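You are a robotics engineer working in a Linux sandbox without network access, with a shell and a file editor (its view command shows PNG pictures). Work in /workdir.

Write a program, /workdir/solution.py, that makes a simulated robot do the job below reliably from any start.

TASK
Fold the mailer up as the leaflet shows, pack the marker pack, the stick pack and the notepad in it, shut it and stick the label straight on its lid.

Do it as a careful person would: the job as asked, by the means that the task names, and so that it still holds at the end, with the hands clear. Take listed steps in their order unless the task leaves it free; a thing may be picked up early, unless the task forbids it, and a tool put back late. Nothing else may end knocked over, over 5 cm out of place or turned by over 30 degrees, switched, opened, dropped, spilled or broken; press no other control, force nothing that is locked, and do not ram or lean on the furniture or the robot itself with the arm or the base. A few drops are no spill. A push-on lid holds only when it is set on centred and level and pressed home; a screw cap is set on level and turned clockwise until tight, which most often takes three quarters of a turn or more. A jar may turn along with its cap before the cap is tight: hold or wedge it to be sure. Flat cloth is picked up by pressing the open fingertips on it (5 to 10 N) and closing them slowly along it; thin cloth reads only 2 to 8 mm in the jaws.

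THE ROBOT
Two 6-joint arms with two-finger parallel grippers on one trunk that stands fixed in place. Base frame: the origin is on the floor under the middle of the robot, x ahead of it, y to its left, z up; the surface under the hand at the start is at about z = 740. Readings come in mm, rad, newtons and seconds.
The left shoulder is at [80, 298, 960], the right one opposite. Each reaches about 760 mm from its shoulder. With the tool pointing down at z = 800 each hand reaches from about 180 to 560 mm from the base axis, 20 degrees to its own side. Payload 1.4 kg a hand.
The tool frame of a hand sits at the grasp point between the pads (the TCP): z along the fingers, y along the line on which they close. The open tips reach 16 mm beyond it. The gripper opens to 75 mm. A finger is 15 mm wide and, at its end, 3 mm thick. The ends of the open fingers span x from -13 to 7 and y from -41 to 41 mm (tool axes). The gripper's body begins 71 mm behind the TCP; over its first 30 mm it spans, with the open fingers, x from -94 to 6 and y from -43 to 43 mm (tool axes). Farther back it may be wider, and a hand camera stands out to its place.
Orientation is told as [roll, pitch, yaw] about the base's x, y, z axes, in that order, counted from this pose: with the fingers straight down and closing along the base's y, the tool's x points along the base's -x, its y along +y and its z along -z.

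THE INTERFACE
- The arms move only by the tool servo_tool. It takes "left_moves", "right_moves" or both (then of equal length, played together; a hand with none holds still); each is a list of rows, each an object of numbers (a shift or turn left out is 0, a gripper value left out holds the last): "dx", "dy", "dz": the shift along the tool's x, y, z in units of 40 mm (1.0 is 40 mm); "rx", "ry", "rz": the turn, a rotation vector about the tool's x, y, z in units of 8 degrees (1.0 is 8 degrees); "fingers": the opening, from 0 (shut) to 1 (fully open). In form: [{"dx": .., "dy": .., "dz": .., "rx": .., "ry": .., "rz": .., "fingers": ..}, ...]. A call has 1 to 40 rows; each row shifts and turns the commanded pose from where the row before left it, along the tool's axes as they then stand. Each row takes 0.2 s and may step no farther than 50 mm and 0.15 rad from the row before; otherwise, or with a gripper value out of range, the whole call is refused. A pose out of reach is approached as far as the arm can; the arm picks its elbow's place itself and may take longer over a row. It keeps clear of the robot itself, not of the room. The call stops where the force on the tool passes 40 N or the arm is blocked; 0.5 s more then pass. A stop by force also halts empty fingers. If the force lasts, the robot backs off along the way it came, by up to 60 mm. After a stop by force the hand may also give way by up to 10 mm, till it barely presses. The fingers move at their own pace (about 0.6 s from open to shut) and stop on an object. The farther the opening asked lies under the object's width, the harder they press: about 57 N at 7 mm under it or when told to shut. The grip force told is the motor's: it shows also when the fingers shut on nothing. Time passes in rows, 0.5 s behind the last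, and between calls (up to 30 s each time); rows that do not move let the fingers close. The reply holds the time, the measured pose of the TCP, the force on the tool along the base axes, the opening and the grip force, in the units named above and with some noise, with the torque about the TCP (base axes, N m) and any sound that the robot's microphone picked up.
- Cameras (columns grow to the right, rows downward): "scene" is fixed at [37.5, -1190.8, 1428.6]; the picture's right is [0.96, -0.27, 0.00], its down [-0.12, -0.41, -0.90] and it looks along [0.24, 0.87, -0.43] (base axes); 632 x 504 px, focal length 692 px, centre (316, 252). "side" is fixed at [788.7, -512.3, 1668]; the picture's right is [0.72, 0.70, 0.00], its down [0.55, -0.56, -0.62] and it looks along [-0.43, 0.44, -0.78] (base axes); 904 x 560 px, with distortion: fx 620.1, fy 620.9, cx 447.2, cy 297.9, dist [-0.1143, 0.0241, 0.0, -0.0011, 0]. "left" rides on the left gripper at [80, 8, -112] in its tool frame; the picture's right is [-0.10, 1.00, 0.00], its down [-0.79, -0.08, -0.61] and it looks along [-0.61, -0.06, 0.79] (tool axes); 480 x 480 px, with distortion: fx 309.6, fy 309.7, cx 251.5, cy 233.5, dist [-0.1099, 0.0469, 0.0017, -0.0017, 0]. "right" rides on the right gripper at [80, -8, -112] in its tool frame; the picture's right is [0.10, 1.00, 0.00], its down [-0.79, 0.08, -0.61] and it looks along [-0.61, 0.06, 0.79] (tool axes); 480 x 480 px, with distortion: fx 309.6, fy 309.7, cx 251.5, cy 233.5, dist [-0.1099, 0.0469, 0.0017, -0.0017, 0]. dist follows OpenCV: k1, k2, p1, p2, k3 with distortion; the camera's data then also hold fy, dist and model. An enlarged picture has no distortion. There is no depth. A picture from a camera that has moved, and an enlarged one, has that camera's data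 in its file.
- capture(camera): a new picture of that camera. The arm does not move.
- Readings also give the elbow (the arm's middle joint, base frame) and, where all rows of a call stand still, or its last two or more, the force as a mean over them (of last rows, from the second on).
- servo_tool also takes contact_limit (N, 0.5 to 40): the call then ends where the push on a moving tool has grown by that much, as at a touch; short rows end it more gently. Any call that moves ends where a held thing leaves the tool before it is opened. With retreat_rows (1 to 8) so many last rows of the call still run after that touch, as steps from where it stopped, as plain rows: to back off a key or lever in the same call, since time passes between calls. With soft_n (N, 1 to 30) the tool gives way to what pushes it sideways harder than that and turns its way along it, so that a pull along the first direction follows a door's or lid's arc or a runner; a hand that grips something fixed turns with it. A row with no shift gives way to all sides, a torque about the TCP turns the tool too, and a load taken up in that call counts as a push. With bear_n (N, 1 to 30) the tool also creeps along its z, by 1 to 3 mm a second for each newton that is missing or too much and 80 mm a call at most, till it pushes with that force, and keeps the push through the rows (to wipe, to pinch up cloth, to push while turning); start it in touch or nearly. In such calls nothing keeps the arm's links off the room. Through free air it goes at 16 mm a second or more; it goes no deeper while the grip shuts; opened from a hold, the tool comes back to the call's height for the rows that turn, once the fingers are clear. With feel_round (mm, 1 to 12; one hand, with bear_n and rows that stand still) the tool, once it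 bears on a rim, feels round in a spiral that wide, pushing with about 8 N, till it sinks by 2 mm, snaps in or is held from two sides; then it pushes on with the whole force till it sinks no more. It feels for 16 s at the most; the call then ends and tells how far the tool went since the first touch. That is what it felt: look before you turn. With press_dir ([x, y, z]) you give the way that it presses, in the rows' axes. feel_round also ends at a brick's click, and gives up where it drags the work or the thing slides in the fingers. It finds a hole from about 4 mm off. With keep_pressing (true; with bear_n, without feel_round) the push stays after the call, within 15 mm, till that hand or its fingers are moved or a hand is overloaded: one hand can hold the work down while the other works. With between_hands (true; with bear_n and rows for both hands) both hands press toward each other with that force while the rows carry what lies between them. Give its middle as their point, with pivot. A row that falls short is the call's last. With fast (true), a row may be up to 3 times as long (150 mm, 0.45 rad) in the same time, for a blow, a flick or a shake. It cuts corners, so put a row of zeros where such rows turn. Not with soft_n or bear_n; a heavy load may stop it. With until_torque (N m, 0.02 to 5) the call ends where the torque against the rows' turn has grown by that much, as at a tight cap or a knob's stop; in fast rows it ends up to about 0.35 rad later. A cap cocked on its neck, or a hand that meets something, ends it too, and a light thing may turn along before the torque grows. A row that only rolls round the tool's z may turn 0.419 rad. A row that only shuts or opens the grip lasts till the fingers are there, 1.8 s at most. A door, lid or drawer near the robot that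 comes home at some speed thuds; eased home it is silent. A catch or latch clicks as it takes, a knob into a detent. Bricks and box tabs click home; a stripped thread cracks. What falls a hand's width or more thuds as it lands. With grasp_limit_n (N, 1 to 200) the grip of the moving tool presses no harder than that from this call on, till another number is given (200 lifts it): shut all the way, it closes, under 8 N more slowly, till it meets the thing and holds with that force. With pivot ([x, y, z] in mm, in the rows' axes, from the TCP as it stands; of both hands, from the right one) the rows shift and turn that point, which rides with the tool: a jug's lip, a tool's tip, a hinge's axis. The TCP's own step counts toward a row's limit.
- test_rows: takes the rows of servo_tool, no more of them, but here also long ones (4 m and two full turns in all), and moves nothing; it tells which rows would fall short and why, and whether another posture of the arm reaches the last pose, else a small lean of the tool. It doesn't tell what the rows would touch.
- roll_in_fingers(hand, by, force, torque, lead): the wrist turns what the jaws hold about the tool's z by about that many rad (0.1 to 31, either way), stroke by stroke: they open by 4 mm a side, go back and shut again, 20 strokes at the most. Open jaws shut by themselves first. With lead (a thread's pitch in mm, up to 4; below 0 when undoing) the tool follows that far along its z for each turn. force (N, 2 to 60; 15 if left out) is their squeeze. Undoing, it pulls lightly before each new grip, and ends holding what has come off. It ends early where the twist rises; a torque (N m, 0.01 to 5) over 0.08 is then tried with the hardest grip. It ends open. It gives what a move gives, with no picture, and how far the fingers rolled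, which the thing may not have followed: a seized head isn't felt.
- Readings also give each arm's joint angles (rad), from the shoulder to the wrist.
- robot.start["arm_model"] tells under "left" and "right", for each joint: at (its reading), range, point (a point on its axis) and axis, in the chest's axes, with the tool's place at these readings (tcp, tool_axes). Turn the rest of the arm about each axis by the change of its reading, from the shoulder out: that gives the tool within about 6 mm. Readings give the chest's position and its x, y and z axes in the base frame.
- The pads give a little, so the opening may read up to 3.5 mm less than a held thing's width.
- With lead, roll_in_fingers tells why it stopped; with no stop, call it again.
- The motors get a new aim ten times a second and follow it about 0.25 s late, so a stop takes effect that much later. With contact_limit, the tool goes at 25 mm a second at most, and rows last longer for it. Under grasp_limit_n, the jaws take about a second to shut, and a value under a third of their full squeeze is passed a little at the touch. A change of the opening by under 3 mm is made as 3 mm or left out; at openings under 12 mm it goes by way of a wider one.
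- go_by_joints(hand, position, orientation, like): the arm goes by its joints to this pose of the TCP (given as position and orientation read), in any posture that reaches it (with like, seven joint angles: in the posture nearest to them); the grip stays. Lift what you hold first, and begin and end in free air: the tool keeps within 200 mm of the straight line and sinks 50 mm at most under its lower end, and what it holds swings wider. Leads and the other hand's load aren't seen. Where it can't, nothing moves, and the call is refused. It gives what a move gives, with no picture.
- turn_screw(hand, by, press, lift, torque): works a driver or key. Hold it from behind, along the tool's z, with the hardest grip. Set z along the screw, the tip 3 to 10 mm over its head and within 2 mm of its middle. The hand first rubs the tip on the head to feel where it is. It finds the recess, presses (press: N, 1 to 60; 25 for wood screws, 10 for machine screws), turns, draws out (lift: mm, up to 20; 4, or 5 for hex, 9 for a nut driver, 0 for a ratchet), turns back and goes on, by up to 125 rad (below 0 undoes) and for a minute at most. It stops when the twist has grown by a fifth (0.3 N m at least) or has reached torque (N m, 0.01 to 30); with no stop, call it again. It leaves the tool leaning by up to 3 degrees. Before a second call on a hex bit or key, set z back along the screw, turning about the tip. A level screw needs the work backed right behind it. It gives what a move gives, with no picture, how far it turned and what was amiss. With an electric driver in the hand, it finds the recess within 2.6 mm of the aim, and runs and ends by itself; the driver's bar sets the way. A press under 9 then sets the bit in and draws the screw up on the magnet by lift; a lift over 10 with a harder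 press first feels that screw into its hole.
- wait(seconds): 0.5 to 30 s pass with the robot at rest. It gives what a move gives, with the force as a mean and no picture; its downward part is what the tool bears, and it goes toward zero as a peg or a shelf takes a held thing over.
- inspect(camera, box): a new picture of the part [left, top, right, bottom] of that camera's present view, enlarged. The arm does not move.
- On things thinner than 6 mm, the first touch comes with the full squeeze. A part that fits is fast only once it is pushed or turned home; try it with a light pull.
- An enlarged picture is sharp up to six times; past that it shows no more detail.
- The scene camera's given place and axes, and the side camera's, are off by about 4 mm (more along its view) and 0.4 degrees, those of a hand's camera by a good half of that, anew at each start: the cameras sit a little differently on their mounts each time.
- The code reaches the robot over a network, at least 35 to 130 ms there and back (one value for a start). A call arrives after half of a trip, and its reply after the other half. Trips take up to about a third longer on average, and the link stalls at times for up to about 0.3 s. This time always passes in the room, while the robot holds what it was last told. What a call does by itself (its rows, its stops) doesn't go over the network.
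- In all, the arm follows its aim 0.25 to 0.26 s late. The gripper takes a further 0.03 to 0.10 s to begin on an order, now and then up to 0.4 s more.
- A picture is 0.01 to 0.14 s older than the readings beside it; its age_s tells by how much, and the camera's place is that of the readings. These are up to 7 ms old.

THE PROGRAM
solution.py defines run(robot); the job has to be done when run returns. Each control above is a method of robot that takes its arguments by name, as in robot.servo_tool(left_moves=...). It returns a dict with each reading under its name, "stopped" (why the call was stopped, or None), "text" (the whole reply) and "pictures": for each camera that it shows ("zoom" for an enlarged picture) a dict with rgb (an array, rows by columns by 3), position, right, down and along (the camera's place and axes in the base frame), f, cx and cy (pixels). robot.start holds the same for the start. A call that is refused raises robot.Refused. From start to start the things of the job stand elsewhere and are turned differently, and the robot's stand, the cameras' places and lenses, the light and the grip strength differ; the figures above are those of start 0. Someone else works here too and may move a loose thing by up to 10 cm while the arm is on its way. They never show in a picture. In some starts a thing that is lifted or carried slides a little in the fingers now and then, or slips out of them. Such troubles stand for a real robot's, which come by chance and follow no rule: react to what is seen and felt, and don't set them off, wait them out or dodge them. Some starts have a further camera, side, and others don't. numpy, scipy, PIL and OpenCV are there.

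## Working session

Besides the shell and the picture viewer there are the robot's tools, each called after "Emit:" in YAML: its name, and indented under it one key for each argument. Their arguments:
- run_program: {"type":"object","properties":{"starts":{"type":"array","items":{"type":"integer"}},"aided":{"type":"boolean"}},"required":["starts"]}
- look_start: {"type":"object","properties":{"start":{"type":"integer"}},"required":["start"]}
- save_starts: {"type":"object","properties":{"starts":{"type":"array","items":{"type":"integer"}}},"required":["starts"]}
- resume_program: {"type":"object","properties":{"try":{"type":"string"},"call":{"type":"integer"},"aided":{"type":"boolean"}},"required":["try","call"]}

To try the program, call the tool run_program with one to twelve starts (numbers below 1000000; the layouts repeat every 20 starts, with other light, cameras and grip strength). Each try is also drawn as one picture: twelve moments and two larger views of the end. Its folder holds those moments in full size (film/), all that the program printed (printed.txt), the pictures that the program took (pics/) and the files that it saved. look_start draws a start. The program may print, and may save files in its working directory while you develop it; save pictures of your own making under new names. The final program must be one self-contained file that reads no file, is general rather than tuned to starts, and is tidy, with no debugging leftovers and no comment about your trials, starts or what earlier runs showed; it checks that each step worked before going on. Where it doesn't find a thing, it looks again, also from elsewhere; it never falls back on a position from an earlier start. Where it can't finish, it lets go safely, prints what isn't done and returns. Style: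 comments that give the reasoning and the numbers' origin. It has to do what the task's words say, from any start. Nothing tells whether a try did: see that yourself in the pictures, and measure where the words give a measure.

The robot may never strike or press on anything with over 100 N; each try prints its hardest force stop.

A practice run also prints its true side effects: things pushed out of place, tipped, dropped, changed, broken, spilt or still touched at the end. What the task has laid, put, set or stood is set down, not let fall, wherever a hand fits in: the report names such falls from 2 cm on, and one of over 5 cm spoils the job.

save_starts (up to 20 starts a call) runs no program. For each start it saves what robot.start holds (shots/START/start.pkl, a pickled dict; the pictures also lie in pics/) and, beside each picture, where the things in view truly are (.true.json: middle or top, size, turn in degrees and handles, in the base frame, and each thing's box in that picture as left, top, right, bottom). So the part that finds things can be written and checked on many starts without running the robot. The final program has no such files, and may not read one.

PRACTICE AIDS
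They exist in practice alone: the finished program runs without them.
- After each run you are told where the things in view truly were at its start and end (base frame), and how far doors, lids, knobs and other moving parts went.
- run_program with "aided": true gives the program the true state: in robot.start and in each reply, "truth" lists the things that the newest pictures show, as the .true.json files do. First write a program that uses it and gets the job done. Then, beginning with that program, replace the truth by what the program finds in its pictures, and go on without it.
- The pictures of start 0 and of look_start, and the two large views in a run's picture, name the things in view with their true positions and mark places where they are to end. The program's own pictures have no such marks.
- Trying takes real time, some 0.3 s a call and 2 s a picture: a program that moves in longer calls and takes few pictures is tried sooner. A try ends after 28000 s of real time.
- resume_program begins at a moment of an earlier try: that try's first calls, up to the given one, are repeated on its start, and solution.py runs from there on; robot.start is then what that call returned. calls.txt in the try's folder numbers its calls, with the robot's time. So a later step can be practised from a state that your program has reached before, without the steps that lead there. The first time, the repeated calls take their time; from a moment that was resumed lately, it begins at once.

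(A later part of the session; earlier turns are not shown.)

```bash
cd /workdir && ls && wc -l src/*.py && cat mkx.sh last.sh
```

```text
__pycache__
c1.py
c2.py
cal.pkl
calib0.py
dump.py
exp.py
k1.py
last.sh
lay.py
mk.sh
mkx.sh
off.py
pics
rect.py
runs
sheet.py
shots
solution.py
src
start0
t1.py
v
  225 src/a_geo.py
  179 src/b_motion.py
   80 src/c_room.py
   85 src/dev.py
    8 src/dev2.py
  175 src/e_fold.py
   60 src/x_arm.py
   20 src/x_base.py
   24 src/x_kin.py
  856 total
#!/bin/bash
cd /workdir; ./mk.sh src/a_geo.py src/b_motion.py src/c_room.py src/e_fold.py src/dev.py src/dev2.py ${1:-exp.py}
#!/bin/bash
cd /workdir; d=$(ls -d runs/* | tail -1); cut -c1-220 $d/log.txt | tail -${3:-70}; python3 sheet.py ${1:-3} ${2:-500} $(ls $d/pics/*zoom.png) 2>/dev/null
```

```bash
cd /workdir && cat src/a_geo.py src/b_motion.py
```

```text
import functools
import itertools

import cv2
import numpy as np
from scipy import ndimage
from scipy.optimize import least_squares
from scipy.spatial.distance import cdist
from scipy.spatial.transform import Rotation

X, Y, Z = np.eye(3)
TABLE = 740.0                          # height of the table top
DOWN = np.diag([-1.0, 1.0, -1.0])      # tool axes at roll = pitch = yaw = 0
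OTHER = {'left': 'right', 'right': 'left'}


def vec(*values):
    return np.array(values, float)


def unit(v):
    return v / np.linalg.norm(v)


def cos(degrees):
    return np.cos(np.radians(degrees))


def sin(degrees):
    return np.sin(np.radians(degrees))


def turn(axis, degrees=None):
    """Rotation matrix about an axis, or of a rotation vector in rad."""
    axis = np.asarray(axis, float)
    return cv2.Rodrigues(axis if degrees is None else unit(axis) * np.radians(degrees))[0]


def turn_vector(rotation):
    return Rotation.from_matrix(rotation).as_rotvec()


def wrap(degrees):
    return (degrees + 180) % 360 - 180


# ---------------------------------------------------------------- the mailer

CARD = 3.0      # thickness; the creases turn about the middle of the card


def _both_halves(half):
    return half + [(-x, y) for x, y in half[::-1]]


def _panels():
    """The flat blank as measured in pictures from above: name -> (parent, point on the crease,
    crease axis, outline). The origin is the middle of the base, y points to the lid, and a
    positive angle lifts a panel off the table. A trailing + or - tells the side in x."""
    panels = {
        'base': (None, None, None, _both_halves([(103.4, -64.5), (103.4, 64)])),
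        'front': ('base', (0, -64.5), -X, _both_halves([(100.5, -64.5), (100.5, -128.8)])),
        'back': ('base', (0, 64), X, _both_halves([(100.5, 64), (100.5, 129)])),
        'lid': ('back', (0, 129), X, _both_halves([(92.5, 129), (92.5, 253.8)])),
        'flap': ('lid', (0, 253.8), X, _both_halves(
            [(87.7, 253.8), (87.7, 293), (85, 303), (78, 310.5), (68, 313.2)]))}
    ear = [(100.5, 67.2), (157, 67.2), (160.5, 71), (160.5, 111.5), (135, 124.5), (100.5, 126.8)]
    sides = {
        'front ear': ('front', ear[0][0], [(x, -y) for x, y in ear]),
        'back ear': ('back', ear[0][0], ear),
        'outer': ('base', 103.4, [(103.4, -65.6), (169, -65.6), (169, 65.6), (103.4, 65.6)]),
        'top': ('outer', 169, [(169, -62), (175.6, -62), (175.6, 62), (169, 62)]),
        'inner': ('top', 175.6, [(175.6, -62), (239.3, -59.5), (239.3, 59.5), (175.6, 62)]),
        'wing': ('lid', 92.5, [(92.5, 131), (102.6, 134.8), (116, 143.2), (129.3, 158.2),
                               (139.3, 171.5), (148.3, 185.5), (148.3, 228), (92.5, 247.5)])}
    for sign, mark in ((1, '+'), (-1, '-')):
        for name, (parent, crease, outline) in sides.items():
            panels[name + mark] = (parent + mark if parent in sides else parent, (sign * crease, 0),
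                                   -sign * Y, [(sign * x, y) for x, y in outline])
    return panels


PANELS = _panels()


def named(part, side):
    return part + ('+' if side > 0 else '-')


class Mailer:
    """Where the mailer stands and how far each crease is folded, in degrees."""

    def __init__(self, x, y, yaw, folds=None):
        self.x, self.y, self.yaw = x, y, yaw
        self.folds = dict.fromkeys(PANELS, 0.0) | (folds or {})

    def but(self, folds):
        return Mailer(self.x, self.y, self.yaw, self.folds | folds)

    @property
    def axes(self):
        return turn(Z, self.yaw)

    def at(self, x, y, z=0.0):
        """A point of the mailer's frame (z from the table up) in the base frame."""
        return vec(self.x, self.y, TABLE) + self.axes @ vec(x, y, z)

    def local(self, points):
        return (points - self.at(0, 0)) @ self.axes

    def frames(self):
        """For each panel (R, t): R @ (x, y, 0) + t is where its flat point (x, y) now is."""
        frames = {'base': (self.axes, self.at(0, 0, CARD / 2))}
        for name, (parent, point, axis, _) in PANELS.items():
            if parent:
                (rot, shift), own, point = frames[parent], turn(axis, self.folds[name]), vec(*point, 0)
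                frames[name] = rot @ own, shift + rot @ (point - own @ point)
        return frames


# ------------------------------------------------------------------ the arms

MOVING = [0, 1, 3, 4, 5, 6]      # of the seven joints that are read, the third is fixed
# How hard each joint holds its aim (N m/rad), from how far it gives under a known push.
STIFFNESS = vec(300, 330, 300, 15, 13, 7)


def _beads(a, b, radius_a, radius_b):
    """Spheres (x, y, z, radius) that fill a tapered rod."""
    count = int(np.linalg.norm(np.subtract(b, a)) / max(6, 0.7 * min(radius_a, radius_b))) + 2
    return np.linspace([*a, radius_a], [*b, radius_b], count)


@functools.cache
def gripper_spheres(side, gap):
    """The gripper in its tool frame: two triangular blades, the body and the camera."""
    parts = [_beads((-82, y, -86), (-6, y, -86), 15, 15) for y in (-30, 0, 30)]
    for s in (-1, 1):
        y = s * gap / 2
        parts += [_beads((tip, y + 2 * s, 13), (root, y + 13 * s, -68), 3, 13)
                  for tip, root in ((3, -5), (-3, -42), (-4, -80))]
    camera = (92, 8 if side == 'left' else -8, -123)
    return np.vstack(parts + [_beads((-14, 0, -135), camera, 8, 8), [[*camera, 20]]])


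class Chain:
    """Kinematics of one arm, from the model that the robot gives at the start."""

    def __init__(self, start, side):
        model, chest = start['arm_model'][side], vec(*start['chest position'])
        self.side = side
        self.zero = vec(*model['at'])[MOVING]
        self.limits = np.array(model['range'])[MOVING]
        self.points = np.array(model['point'])[MOVING] + chest
        self.axes = np.array([unit(vec(*model['axis'][i])) for i in MOVING])
        self.tcp = vec(*model['tcp']) + chest
        self.tool = Rotation.from_matrix(np.array(model['tool_axes']).T).as_matrix()

    def links(self, q):
        rot, shift, points, axes = np.eye(3), np.zeros(3), [], []
        for point, axis, angle in zip(self.points, self.axes, q - self.zero):
            points.append(rot @ point + shift)
            axes.append(rot @ axis)
            own = turn(axis * angle)
            rot, shift = rot @ own, shift + rot @ (point - own @ point)
        return rot @ self.tcp + shift, rot @ self.tool, np.array(points), np.array(axes)

    def pose(self, q):
        return self.links(q)[:2]

    def solve(self, position, rotation, q):
        """Joint angles near q for a pose, and the miss in mm (a radian counts as 200 mm)."""
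        for _ in range(60):
            p, rot, points, axes = self.links(q)
            error = np.r_[position - p, 200 * cv2.Rodrigues(rotation @ rot.T)[0].ravel()]
            if np.abs(error).max() < 0.02:
                break
            jac = np.r_[np.cross(axes, p - points).T, 200 * axes.T]
            step = np.linalg.solve(jac.T @ jac + 25 * np.eye(6), jac.T @ error)
            q = np.clip(q + step * min(1, 0.4 / np.abs(step).max()), *self.limits.T)
        return q, np.linalg.norm(error)

    def give(self, q, point, force):
        """How far the joints give when the tool pushes with this force at this point."""
        _, _, points, axes = self.links(q)
        return np.cross(axes, point - points) @ force / 1000 / STIFFNESS

    def spheres(self, q, gap):
        """The whole arm as spheres: gripper, roll motor, wrist motor and bracket, both links."""
        p, rot, points, axes = self.links(q)
        hand = gripper_spheres(self.side, 5 * int(np.ceil(max(gap, 0) / 5))).copy()
        hand[:, :3] = hand[:, :3] @ rot.T + p
        wrist = p + rot @ vec(-44, 0, -166)
        outward = unit(points[4] - wrist)
        # The forearm is cranked: it starts 60 mm beside the elbow and is 245 mm long.
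        crank = points[3] + turn(axes[2], 13.8) @ unit(points[2] - points[3]) * 245
        return np.vstack([hand, _beads(p + rot @ vec(-44, 0, -120), wrist, 32, 32),
                          _beads(wrist, wrist + 55 * outward, 35, 37), _beads(wrist + 35 * outward, points[3], 36, 45),
                          _beads(points[3], crank, 38, 38), _beads(points[2], points[1], 38, 38)])


def sphere_gap(a, b):
    return (cdist(a[:, :3], b[:, :3]) - a[:, None, 3] - b[None, :, 3]).min()


def outline_distance(points, outline):
    """Distance of 2-D points from a convex outline; 0 inside it."""
    a = np.array(outline, float)
    edge = np.roll(a, -1, 0) - a
    rel = points[:, None] - a
    along = np.clip((rel * edge).sum(2) / (edge * edge).sum(1), 0, 1)
    side = edge[:, 0] * rel[..., 1] - edge[:, 1] * rel[..., 0]
    outside = (side > 0).any(1) & (side < 0).any(1)
    return np.linalg.norm(rel - along[..., None] * edge, axis=2).min(1) * outside


def panel_gaps(spheres, mailer):
    gaps = {}
    for name, (rot, shift) in mailer.frames().items():
        local = (spheres[:, :3] - shift) @ rot
        gaps[name] = (np.hypot(outline_distance(local[:, :2], PANELS[name][3]), local[:, 2])
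                      - spheres[:, 3] - CARD / 2).min()
    return gaps


class Aim:
    """A place for one hand: the tool has the axes `rot`, its fingers are `gap` mm apart, and the
    end of one finger (`finger` = -1 or 1 along the tool's y; 0 is midway between the two) is at
    `at` and pushes on what it touches with the force `push`."""

    def __init__(self, at, rot, gap=0.0, finger=0, push=(0, 0, 0)):
        self.at, self.rot, self.gap, self.finger = np.array(at, float), rot, gap, finger
        self.push = np.array(push, float)

    def but(self, by=(0, 0, 0), **changes):
        new = Aim(**(vars(self) | changes))
        new.at = new.at + by
        return new

    @property
    def tcp(self):
        return self.at - self.rot @ vec(0, self.finger * max(self.gap, 0) / 2, 16)

    def seen_from(self, finger):
        return self.but(self.rot[:, 1] * (finger - self.finger) * max(self.gap, 0) / 2, finger=finger)

    def toward(self, goal, share):
        own = self.seen_from(goal.finger)
        mix = lambda a, b: a + share * (b - a)
        rot = own.rot @ turn(share * turn_vector(own.rot.T @ goal.rot))
        return Aim(mix(own.at, goal.at), rot, mix(own.gap, goal.gap), goal.finger, mix(own.push, goal.push))


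class Arm:
    """One arm: what it was last told, what it reads, and how its readings are off."""

    def __init__(self, start, side):
        self.side, self.chain = side, Chain(start, side)
        self.offset = np.zeros(6)        # true joint angles minus those read
        self.shift = np.zeros(3)         # what the offsets leave over at the present work
        self.read(start)
        self.told = self.reading
        self.aim = self.here()

    def read(self, reply):
        get = lambda name: reply[f'{self.side}_{name}']
        self.reading = vec(*get('position')), Rotation.from_euler('xyz', get('orientation')).as_matrix() @ DOWN
        self.q = vec(*get('joint angles'))[MOVING]
        self.force, self.gap = vec(*get('force')), get('opening')

    def true_pose(self):
        q, _ = self.chain.solve(*self.reading, self.q)
        position, rot = self.chain.pose(q + self.offset)
        return position + self.shift, rot

    def here(self, finger=0):
        position, rot = self.true_pose()
        return Aim(position + 16 * rot[:, 2], rot, self.gap).seen_from(finger)

    def joints_for(self, aim, q=None):
        if q is None:       # a half-bent arm that points at the aim
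            base = self.chain.points[0]
            q = np.radians([0, 35, 100, 45, 90, 0])
            q[0] = np.arctan2(aim.at[1] - base[1], aim.at[0] - base[0]) * self.chain.axes[0, 2]
        return self.chain.solve(aim.tcp - self.shift, aim.rot, q)

    def room(self, aims):
        """Spheres of all that the arm fills at these aims, as it stands and as it is told to
        stand (the robot keeps the told poses apart); None if an aim is out of reach."""
        spheres, q = [], None
        for aim in aims:
            q, miss = self.joints_for(aim, q)
            asked = q + self.chain.give(q, aim.at, aim.push)
            if miss > 1 or (np.abs(asked - self.chain.limits.mean(1)) > np.ptp(self.chain.limits, axis=1) / 2 - 0.05).any():
                return None
            spheres += [self.chain.spheres(pose, aim.gap) for pose in ([q, asked] if aim.push.any() else [q])]
        return spheres

    def between(self, start, goal):
        """Aims up to a goal, at most 30 mm apart. The tool turns as it does when the joints turn
        evenly, so it never passes the end of the wrist's range."""
        q0, q1 = self.joints_for(start)[0], self.joints_for(goal)[0]
        count = int(max(np.abs(q1 - q0).max() / 0.13, np.linalg.norm(goal.tcp - start.tcp) / 30)) + 1
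        aims = []
        for share in np.arange(1, count) / count:
            rot = self.chain.pose(q0 + share * (q1 - q0))[1]
            aims.append(Aim(start.tcp + share * (goal.tcp - start.tcp) + 16 * rot[:, 2], rot,
                            start.gap + share * (goal.gap - start.gap)))
        return aims + [goal]

    def spheres(self):
        return self.chain.spheres(self.q + self.offset, self.gap)

    def command(self, aim, q):
        """The pose to ask for. The soft joints give under a push, so it lies beyond the aim."""
        q, _ = self.joints_for(aim, q)
        asked = q - self.offset + self.chain.give(q, aim.at, aim.push)
        return q, self.chain.pose(np.clip(asked, *self.chain.limits.T))


def _rows_needed(a, b, step, degrees):
    return max(1, int(np.ceil(max(np.linalg.norm(b[0] - a[0]) / step,
                                  np.degrees(np.linalg.norm(turn_vector(a[1].T @ b[1]))) / degrees) - 1e-6)))


class Rig:
    """The robot, moved by aims in the true base frame."""

    def __init__(self, robot):
        self.robot = robot
        self.arms = {side: Arm(robot.start, side) for side in OTHER}
        self.reply = robot.start

    def take(self, reply):
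        self.reply = reply
        for arm in self.arms.values():
            arm.read(reply)
        return reply

    def move(self, paths, step=40, degrees=7.5, **options):
        """Leads each hand through its list of aims; lists for both hands are played together.
        step and degrees are the most that an aim advances in a row of 0.2 s."""
        paths = {side: [path] if isinstance(path, Aim) else list(path) for side, path in paths.items()}
        arms = {side: self.arms[side] for side in paths}
        rows = {side: [] for side in paths}
        q = {side: arm.q for side, arm in arms.items()}
        for index in range(max(map(len, paths.values()))):
            goals = {side: path[min(index, len(path) - 1)] for side, path in paths.items()}
            count = max(_rows_needed((arms[side].aim.tcp, arms[side].aim.rot), (goal.tcp, goal.rot), step, degrees)
                        for side, goal in goals.items())
            for share in np.arange(1, count + 1) / count:
                ends = {}
                for side, arm in arms.items():
                    aim = arm.aim.toward(goals[side], share)
                    q[side], pose = arm.command(aim, q[side])
                    ends[side] = pose, aim.gap
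                # A change of push moves the command as well: keep that within a row's limits.
                parts = max(_rows_needed(arms[side].told, pose, max(min(45, 1.3 * step), 10), 8.2)
                            for side, (pose, _) in ends.items())
                for side, (pose, gap) in ends.items():
                    rows[side] += self._rows(arms[side].told, pose, parts, gap)
                    arms[side].told = pose
            for side, arm in arms.items():
                arm.aim = goals[side]
        for first in range(0, len(next(iter(rows.values()))), 40):
            self.take(self.robot.servo_tool(**{f'{side}_moves': own[first:first + 40]
                                               for side, own in rows.items()}, **options))
            if self.reply['stopped']:
                self.resume(arms)
                return False
        return True

    @staticmethod
    def _rows(start, end, count, gap):
        spin = turn_vector(start[1].T @ end[1]) / count
        rows = []
        for i in range(count):
            shift = (start[1] @ turn(spin * i)).T @ (end[0] - start[0]) / count
            values = [*shift / 40, *np.degrees(spin) / 8, np.clip(gap / 75, 0, 1)]
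            rows.append(dict(zip(('dx', 'dy', 'dz', 'rx', 'ry', 'rz', 'fingers'), map(float, values))))
        return rows

    def resume(self, arms):
        """After a stop the command lies where the tool got to."""
        for arm in arms.values():
            arm.told, arm.aim = arm.reading, arm.here().but(gap=arm.aim.gap)

    def go(self, side, *aims, **options):
        return self.move({side: aims}, **options)

    def wait(self, seconds):
        self.take(self.robot.wait(seconds=seconds))

    def touch(self, side, aim, depth=14, force=6):
        """Lowers the fingers in 2 mm steps from the aim till they bear on something. Returns the
        aim at that height, or None. The force reading holds up to 5 N of joint friction."""
        arm = self.arms[side]
        for down in range(0, depth + 1, 2):
            self.go(side, aim.but(-down * Z), step=15)
            if arm.force[2] > force:
                return aim.but(at=vec(*aim.at[:2], arm.here(aim.finger).at[2] + 0.08 * arm.force[2]))
        return None
```

```bash
cd /workdir && cat src/c_room.py src/e_fold.py src/dev.py src/dev2.py
```

```text
# ------------------------------------------------------- finding room to move

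CHEST = (130, 370, 870, 930)      # the plate that carries the arms: front, half width, bottom, top


def tool_axes(closing, pointing):
    z = unit(pointing)
    y = unit(closing - z * (closing @ z))
    return np.column_stack([np.cross(y, z), y, z])


def leaning(toward, degrees):
    """A direction that points down and leans by so many degrees toward a level one."""
    return sin(degrees) * toward - cos(degrees) * Z


class Room:
    """What stands on the table, and ways for an arm between it."""

    def __init__(self, rig):
        self.rig = rig
        self.box = None
        self.things = {}        # name -> spheres
        self.holding = {}       # side -> the aim at which that hand holds the mailer

    def gap(self, spheres, boxes, others=()):
        """The least distance of an arm from the table, the chest, the things, the mailer in each
        of these states and other spheres. The robot keeps its own parts 20 mm apart."""
        x, y, z, r = spheres.T
        hand = z < TABLE + 300
        chest = np.linalg.norm(np.maximum(0, [x - CHEST[0], abs(y) - CHEST[1], CHEST[2] - z, z - CHEST[3]]), axis=0) - r
        gaps = [(z - r).min() - TABLE, chest[:-12].min()]
        if hand.any():
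            gaps += [min(panel_gaps(spheres[hand], box).values()) for box in boxes]
            gaps += [sphere_gap(spheres[hand], thing) for thing in self.things.values()]
        return min(gaps + [sphere_gap(spheres, other) - 12 for other in others])

    def clearance(self, side, aims, boxes=(), others=(), touching=45):
        """The least gap at these aims, the last mm of the fingers aside; -inf out of reach."""
        room = self.rig.arms[side].room(aims)
        if room is None:
            return -np.inf
        poses = [aim for aim in aims for _ in range(1 + aim.push.any())]
        return min(self.gap(spheres[(spheres[:, :3] - aim.at) @ aim.rot[:, 2] < -touching] if touching else spheres,
                            boxes, others) for aim, spheres in zip(poses, room))

    def park(self, side, gap=None):
        """A place out to the hand's own side, above all that stands on the table."""
        arm = self.rig.arms[side]
        return Aim((290, 330 if side == 'left' else -330, TABLE + 170), DOWN, arm.aim.gap if gap is None else gap)

    @staticmethod
    def in_way(idle, arm, aims):
        return any(sphere_gap(arm.chain.spheres(arm.joints_for(aim)[0], aim.gap), idle.spheres()) < 30 for aim in aims)

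    def travel(self, side, goal, margin=14, make_way=True):
        """Takes a hand through free air to a goal: straight, over the top or by way of its own
        side, whichever comes first with that margin, or else has the most room."""
        arm, other = self.rig.arms[side], self.rig.arms[OTHER[side]]
        start, park = arm.aim.but(push=0 * Z), self.park(side, goal.gap)
        up = lambda aim, height: aim.but(max(0, TABLE + height - aim.at[2]) * Z)
        front = lambda aim: aim.but(-60 * X + 30 * Z)
        ways = [[], [up(start, 90), up(goal, 90)], [up(start, 150), up(goal, 150)], [front(start), front(goal)],
                [park], [up(start, 130), park, up(goal, 130)], [front(start), park, front(goal)],
                [up(start, 270), up(goal, 270)], [park, up(goal, 270)], [up(start, 270), park]]
        if make_way and other.side not in self.holding and self.in_way(other, arm, arm.between(start, goal)):
            self.travel(other.side, self.park(other.side), make_way=False)
        others, best = [other.spheres()], (-np.inf, None)
        ends = min(margin, *[self.clearance(side, [aim], [self.box], others, 0) - 2 for aim in (start, goal)])
        for way in ways:
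            path = [aim for a, b in zip([start] + way, way + [goal]) for aim in arm.between(a, b)]
            room = self.clearance(side, path, [self.box], others, 0)
            if room > best[0] or best[1] is None:
                best = room, path
            if room >= ends:
                break
        self.travelled = best[0], ways.index(way)
        return self.rig.move({side: best[1]})


# ------------------------------------------------------------------- folding

HAND = {-1: 'left', 1: 'right'}       # the hand on each side of the mailer's x
SETTING = 8                           # seconds that a crease takes to set while it is held


class Crease:
    """The crease of a panel where it now lies: `out` points along the unfolded panel and `up` is
    the side that it folds to. `along` picks a place on the crease, as on the flat blank."""

    def __init__(self, box, name, along):
        parent, point, axis, _ = PANELS[name]
        rot, shift = box.frames()[parent]
        self.origin = rot @ (vec(*point, 0) * (1 - abs(axis)) + along * abs(axis)) + shift
        self.axis, self.up = rot @ axis, rot[:, 2]
        self.out = np.cross(self.up, self.axis)

    def radial(self, angle):
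        return cos(angle) * self.out + sin(angle) * self.up

    def at(self, angle, radius):
        return self.origin + radius * self.radial(angle)

    def force(self, angle, inward, onward=0.0):
        return onward * self.radial(angle + 90) - inward * self.radial(angle)

    def angle(self, point):
        return np.degrees(np.arctan2((point - self.origin) @ self.up, (point - self.origin) @ self.out))

    def radius(self, point):
        return np.linalg.norm(np.cross(point - self.origin, self.axis))


class Folder:
    def __init__(self, rig, room):
        self.rig, self.room = rig, room
        self.holding = room.holding

    @property
    def box(self):
        return self.room.box

    def best(self, side, plans, boxes=(), others=()):
        """Of several lists of aims for one job, the one with the most room."""
        rooms = [self.room.clearance(side, plan, boxes, others) for plan in plans]
        return plans[int(np.argmax(rooms))], max(rooms)

    def hold(self, side, spots, work, boxes=(), force=24, sideways=0 * Z):
        """Presses the mailer on the table with shut fingers at one of these spots, leaning away
        from the aims `work` of the other hand."""
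        box, arm = self.box, self.rig.arms[side]
        others = [np.vstack(self.rig.arms[OTHER[side]].room(work))]
        choices = []
        for spot, (lean, way), camera in itertools.product(
                spots, [(0, 0), *itertools.product((20, 35, 48), range(0, 360, 45))], range(180, 361, 45)):
            rot = box.axes @ turn(vec(sin(way), -cos(way), 0), lean) @ turn(Z, camera - 180) @ DOWN
            aim = Aim(box.at(*spot, CARD), rot, push=sideways - force * Z)
            choices.append((min(self.room.clearance(side, [aim], [box, *boxes], others), 25) - lean / 10, aim))
        self.held_room, aim = max(choices, key=lambda choice: choice[0])
        aim = aim.but(push=0 * Z)
        self.room.travel(side, aim.but(25 * Z))
        self.press({side: aim}, force)

    def let_go(self, *sides):
        aims = {side: self.holding.pop(side).but(push=0 * Z) for side in sides}
        self.rig.move({side: [aim.but(4 * Z), aim.but(30 * Z)] for side, aim in aims.items()}, step=20)

    def pad(self, crease, lean, finger):
        """Tool axes that turn the pad of one finger toward the crease, the tip ahead."""
        return tool_axes(finger * crease.out, leaning(-crease.out, lean))

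    def peel_path(self, crease, length, push, finger, top=28):
        rot = self.pad(crease, 6, finger)
        at = lambda angle, radius, *force: Aim(crease.at(angle, radius) - CARD / 2 * Z, rot, 75, finger,
                                               crease.force(angle, *force))
        return [at(0, length + 10, 0), at(0, length, min(push, 8), -6), at(0, length, push, -5), at(0, length, push),
                *[at(angle, length, push, push / 4) for angle in range(14, top + 1, 14)]]

    def fold_path(self, crease, length, start, end, finger):
        """Wedges the pad under the raised edge, which rides 12 mm above the tip, and goes on with
        the tip on the panel's face."""
        aims = []
        for angle in [start, *range(int(start) + 12, end, 14), end]:
            rot = self.pad(crease, np.interp(angle, (60, 120), (24, 10)), finger)
            at = crease.at(angle, length) + 12 * rot[:, 2] if angle < 66 else crease.at(angle, length - 14)
            at[2] = max(at[2], TABLE + 3)
            aims.append(Aim(at + CARD / 2 * crease.radial(angle - 90), rot, np.interp(angle, (90, 140), (75, 55)), finger,
                            crease.force(angle, np.interp(angle, (30, 65), (3, 0)), 2)))
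        return [aims[0].but(15 * crease.out, push=0 * Z)] + aims

    def peel(self, side, path, crease, length, against=0.0):
        """Lifts an edge off the table by the friction of a pad that pushes against it."""
        rig, arm, holder = self.rig, self.rig.arms[side], OTHER[side]
        self.room.travel(side, path[0].but(20 * Z))
        floor = rig.touch(side, path[0].but(5 * Z), force=7)
        if floor is None:
            return False
        path = [aim.but(floor.at - path[0].at) for aim in path]
        held = self.holding[holder]
        rig.go(side, path[1], step=8)
        rig.move({side: path[2], holder: held.but(push=held.push + against * crease.out)}, step=10)
        rig.go(side, *path[3:], step=10)
        lifted = crease.radius(arm.here(path[0].finger).at) > length - 14
        if lifted:
            rig.wait(3)
        rig.move({side: [path[-1].but(12 * crease.out, push=0 * Z), path[0].but(12 * crease.out + 12 * Z)], holder: held}, step=20)
        return lifted

    def press(self, aims, force):
        """Brings fingertips that stand over the card down on it with this force. The height is
        known to about 5 mm and an arm gives 1 mm for 2.5 N, so that goes in steps."""
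        self.rig.move({side: aim.but(-3 * Z) for side, aim in aims.items()}, step=15)
        for _ in range(2):
            self.rig.move({side: aim.but(push=-force * Z) for side, aim in aims.items()}, step=15)
            aims = {side: aim.but(np.clip((self.rig.arms[side].force[2] - force) / 2.5, -4, 4) * Z)
                    for side, aim in aims.items()}
        self.holding |= {side: aim.but(push=-force * Z) for side, aim in aims.items()}

    def slide(self, poses, spots):
        """Slides the blank through these poses under a fingertip of each hand."""
        rig, force = self.rig, 10
        rot = turn(Y, -15) @ DOWN
        aims = {side: Aim(self.box.at(*spot, CARD), rot) for side, spot in spots.items()}
        for side, aim in aims.items():
            self.room.travel(side, aim.but(25 * Z))
        self.press(aims, force)
        paths = {}
        for side, spot in spots.items():
            held = self.holding[side]
            shifts = [pose.at(*spot) - self.box.at(*spot) for pose in poses]
            ways = np.diff([0 * Z] + shifts, axis=0)
            paths[side] = [held.but(shift, push=held.push + 0.3 * force * way / max(np.linalg.norm(way), 3))
                           for shift, way in zip(shifts, ways)]
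            self.holding[side] = paths[side][-1]
        rig.move(paths, step=15)
        self.let_go(*spots)

    def twist_path(self, crease, radius, angles, slant, finger):
        """The jaws hold a panel at this radius and turn it. They point along the crease, downward,
        slanted toward the crease by so many degrees."""
        along = crease.axis * -np.sign(crease.axis[2] or 1)
        aims = []
        for angle in angles:
            rot = tool_axes(finger * crease.radial(angle + 90), cos(slant) * along - sin(slant) * crease.radial(angle))
            aims.append(Aim(crease.at(angle, radius) + 16 * rot[:, 2], rot, -10))
        return aims

    def raise_path(self, sign, start, end, tilt):
        """The jaws hold a standing back ear and turn it, and with it the back wall, about the
        wall's crease. They begin at this tilt, pointing toward the lid if it is positive."""
        aims = []
        for angle in np.linspace(start, end, int((end - start) / 10) + 2):
            box = self.box.but({'back': angle})
            tcp = Crease(box, named('back ear', sign), 108).at(92, 42)
            rot = tool_axes(-box.axes[:, 0], leaning(box.axes[:, 1], tilt + angle - start))
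            aims.append(Aim(tcp + 16 * rot[:, 2], rot, -10, push=-3 * Z * (angle > start)))
        return aims

    def roll_path(self, sign, start, y=-8):
        """The inner finger's back raises a side flap, tips it over the ears and presses the inner
        wall down, while the outer finger comes to lie on the outer wall; then the jaws shut."""
        box = self.box
        outward, ahead = sign * box.axes[:, 0], box.axes[:, 1]
        crease = Crease(box, named('outer', sign), y)

        def aim(x, z, lean, gap, push=0.0):
            rot = tool_axes(-box.axes[:, 0], turn(ahead, sign * lean) @ leaning(ahead, 27))
            return Aim(box.at(sign * x, y, z), rot, gap, sign, -push * outward)

        rising = [aim(103.4 + 136 * cos(a) - 3, 136 * sin(a) - 18, 30, 20, 1.5) for a in np.linspace(start, 75, 5)]
        over = [aim(103, 117, 26, 30, 2), aim(80, 110, 22, 45, 3), aim(62, 95, 18, 56, 3), aim(53, 72, 14, 60, 2)]
        down = [aim(55, 50, 8, 56), aim(62, 32, 2, 46), aim(78, 26, 0, 27), aim(95, 26, 0, 10)]
        return [rising[0].but(20 * outward, push=0 * Z)] + rising, over, down
import pickle, os, sys, time
np.set_printoptions(precision=1, suppress=True, linewidth=200)
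LOG = open('log.txt', 'w')
def log(*a): print(*a, file=LOG); LOG.flush()
def I(v): return '(' + ','.join(str(int(round(x))) for x in v) + ')'
TRUE = {'front wall': 'front', 'back wall': 'back', 'lid': 'lid', 'tuck flap': 'flap'}
for w, m in (('left', '-'), ('right', '+')):
    TRUE.update({f'{w} front ear': 'front ear' + m, f'{w} back ear': 'back ear' + m, f'{w} outer wall': 'outer' + m,
                 f'{w} wall top': 'top' + m, f'{w} inner wall': 'inner' + m, f'{w} lid wing': 'wing' + m})
class Spy:
    """wraps the robot: counts calls, follows the truth, logs"""
    def __init__(s, robot, n=0, box=None):
        s.robot = robot; s.n = n; s.start = robot.start; s.box = box or Mailer(0, 0, 0); s.Refused = robot.Refused; s.last = None; s.tilt = 0; s.things = {}
        s.note(robot.start)
    def note(s, r):
        for t in r.get('truth') or []:
            n = t['name']; s.things[n] = t
            if n == 'mailer': s.box.x, s.box.y, s.box.yaw, s.tilt = *t['centre'][:2], t['yaw'], t['tilt']
            elif 'now' in t: s.box.folds[TRUE.get(n[7:], n[7:])] = t['now']
    def state(s):
        b = s.box
        return f"[{b.x:.0f},{b.y:.0f},{b.yaw:.0f}{' t%d' % s.tilt if s.tilt else ''}] " + ' '.join(f"{k.replace(' ear', 'E')}={v:.0f}" for k, v in b.folds.items() if abs(v) > 1)
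    def __getattr__(s, name):
        def call(**kw):
            r = getattr(s.robot, name)(**kw); s.n += 1; s.note(r); return r
        return call
class DevRig(Rig):
    verbose = True; prev = {}
    def changes(s):
        b = s.robot.box; now = {'at': (round(b.x), round(b.y), round(b.yaw), s.robot.tilt), **{k: round(v) for k, v in b.folds.items()}}
        out = ' '.join(f"{k.replace(' ear', 'E')}={v}".replace(', ', ',') for k, v in now.items() if s.prev.get(k, 0) != v); s.prev = now
        return out
    def move(s, paths, tag='', **kw):
        miss = 0
        for side, path in paths.items():
            for a in ([path] if isinstance(path, Aim) else path): miss = max(miss, s.arms[side].joints_for(a)[1])
        fingers = {side: ([path] if isinstance(path, Aim) else path)[-1].finger for side, path in paths.items()}
        goal = {side: ([path] if isinstance(path, Aim) else path)[-1] for side, path in paths.items()}
        ok = super().move(paths, **kw); b = s.robot.box; r = s.reply
        if s.verbose or not ok or miss > 1 or 'leant' in r['text']:
            sp = {k: a.chain.spheres(a.q + a.offset, a.gap) for k, a in s.arms.items()}; g = sphere_gap(sp['left'], sp['right'])
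            txt = ' '.join(f"{side[0]}{I(b.local(s.arms[side].here(fingers[side]).at))} e{I((s.arms[side].here(fingers[side]).at - goal[side].at) @ b.axes)} F{I(s.arms[side].force @ b.axes)} o{s.arms[side].gap:.0f}" for side in paths)
            snd = ' | '.join(l[:90] for l in r['text'].split('\n') if not l.startswith(('left_', 'right_', 'chest', 'clock', 'left joints', 'right joints')))
            log(f"#{s.robot.n} {tag}", txt, f'HANDS{g:.0f}' if g < 12 else '', f'IK{miss:.0f}' if miss > 1 else '', snd, '>', s.changes())
        return ok
    def touch(s, side, aim, **kw):
        v, s.verbose = s.verbose, False; out = super().touch(side, aim, **kw); s.verbose = v
        if v: log(f'#{s.robot.n} touch', side, None if out is None else round(out.at[2] - TABLE, 1))
        return out
    def snap(s, cam, P, half):
        c = s.cams[cam]; Q = (np.array(P) - c['position']) @ np.array([c['right'], c['down'], c['along']]).T
        u = c['f'] * Q[:2] / Q[2] + [c['cx'], c['cy']]; w = half * c['f'] / Q[2]; H, W = c['shape']
        s.robot.inspect(camera=cam, box=[int(v) for v in (max(0, u[0] - w), max(0, u[1] - w * H / W), min(W, u[0] + w), min(H, u[1] + w * H / W))])
        log(f'#{s.robot.n} snap >', s.changes())
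    def save(s, name, **extra):
        pickle.dump(dict(n=s.robot.n, box=vars(s.robot.box), cams=s.cams, extra=extra, arms={k: {**vars(a), 'chain': vars(a.chain), 'aim': vars(a.aim)} for k, a in s.arms.items()}), open(f'state_{name}.pkl', 'wb'))
        log(f'=== saved {name} at call {s.robot.n}:', s.robot.state())
def make(cls, d):
    o = cls.__new__(cls); vars(o).update(d); return o
def dev_rig(robot, state=None):
    if state is None:
        rig = DevRig(Spy(robot)); rig.cams = {k: {**{a: b for a, b in c.items() if a != 'rgb'}, 'shape': c['rgb'].shape[:2]} for k, c in robot.start['pictures'].items()}
        return rig
    d = pickle.load(open('/workdir/runs/' + state + '.pkl', 'rb')); rig = DevRig.__new__(DevRig)
    rig.robot = Spy(robot, d['n'], make(Mailer, d['box'])); rig.cams = d['cams']; rig.reply = robot.start; rig.extra = d['extra']
    rig.arms = {k: make(Arm, {**a, 'chain': make(Chain, a['chain']), 'aim': make(Aim, a['aim'])}) for k, a in d['arms'].items()}
    return rig
def tool(box, camera, lean=(0, 0)):
    """tool axes: camera side toward this direction (deg, mailer frame), tips leaning toward +x / +y by these degrees"""
    return box.axes @ turn(X, lean[1]) @ turn(Y, -lean[0]) @ turn(Z, camera - 180) @ DOWN
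def best_hold(rig, side, box, spots, work, states=(), push=-26 * Z, show=3):
    arm = rig.arms[side]; room = rig.arms[OTHER[side]].room(work); assert room is not None, 'work out of reach'
    room = np.vstack(room); out = []
    for spot in spots:
        for lean, way in [(0, 0)] + [(l, w) for l in (20, 35, 48) for w in range(0, 360, 45)]:
            for camera in range(0, 360, 45):
                rot = box.axes @ turn(vec(sin(way), -cos(way), 0), lean) @ turn(Z, camera - 180) @ DOWN
                aim = Aim(box.at(*spot, 3), rot, push=push); own = arm.room([aim])
                if own is None: continue
                high = own[0][own[0][:, 2] - own[0][:, 3] > -1e9][np.linalg.norm(own[0][:, :3] - aim.at, axis=1) > 50]
                gap = min(min(sphere_gap(o, room) for o in own), 2 * ((high[:, 2] - high[:, 3]).min() - TABLE), *[2 * min(panel_gaps(high, s).values()) for s in states])
                out.append((min(gap, 45) - lean / 10, gap, spot, lean, way, camera, aim))
    out.sort(key=lambda o: -o[0])
    for o in out[:show]: log('hold', round(o[1]), *o[2:6])
    return out[0][-1]
def setup(robot,state=None):
    rig=dev_rig(robot,state); room=Room(rig); room.box=rig.robot.box.but({}); F=Folder(rig,room)
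    if state: F.holding.update({k:make(Aim,v) for k,v in rig.extra['holding'].items()})
    def look(pic=False,P=(0,0,40),half=260,cam='side'):
        if pic: rig.snap(cam,rig.robot.box.at(*P),half)
        room.box=rig.robot.box.but({}); return room.box
    def save(n): rig.save(n,holding={k:vars(v) for k,v in F.holding.items()})
    return rig,room,F,look,save
```

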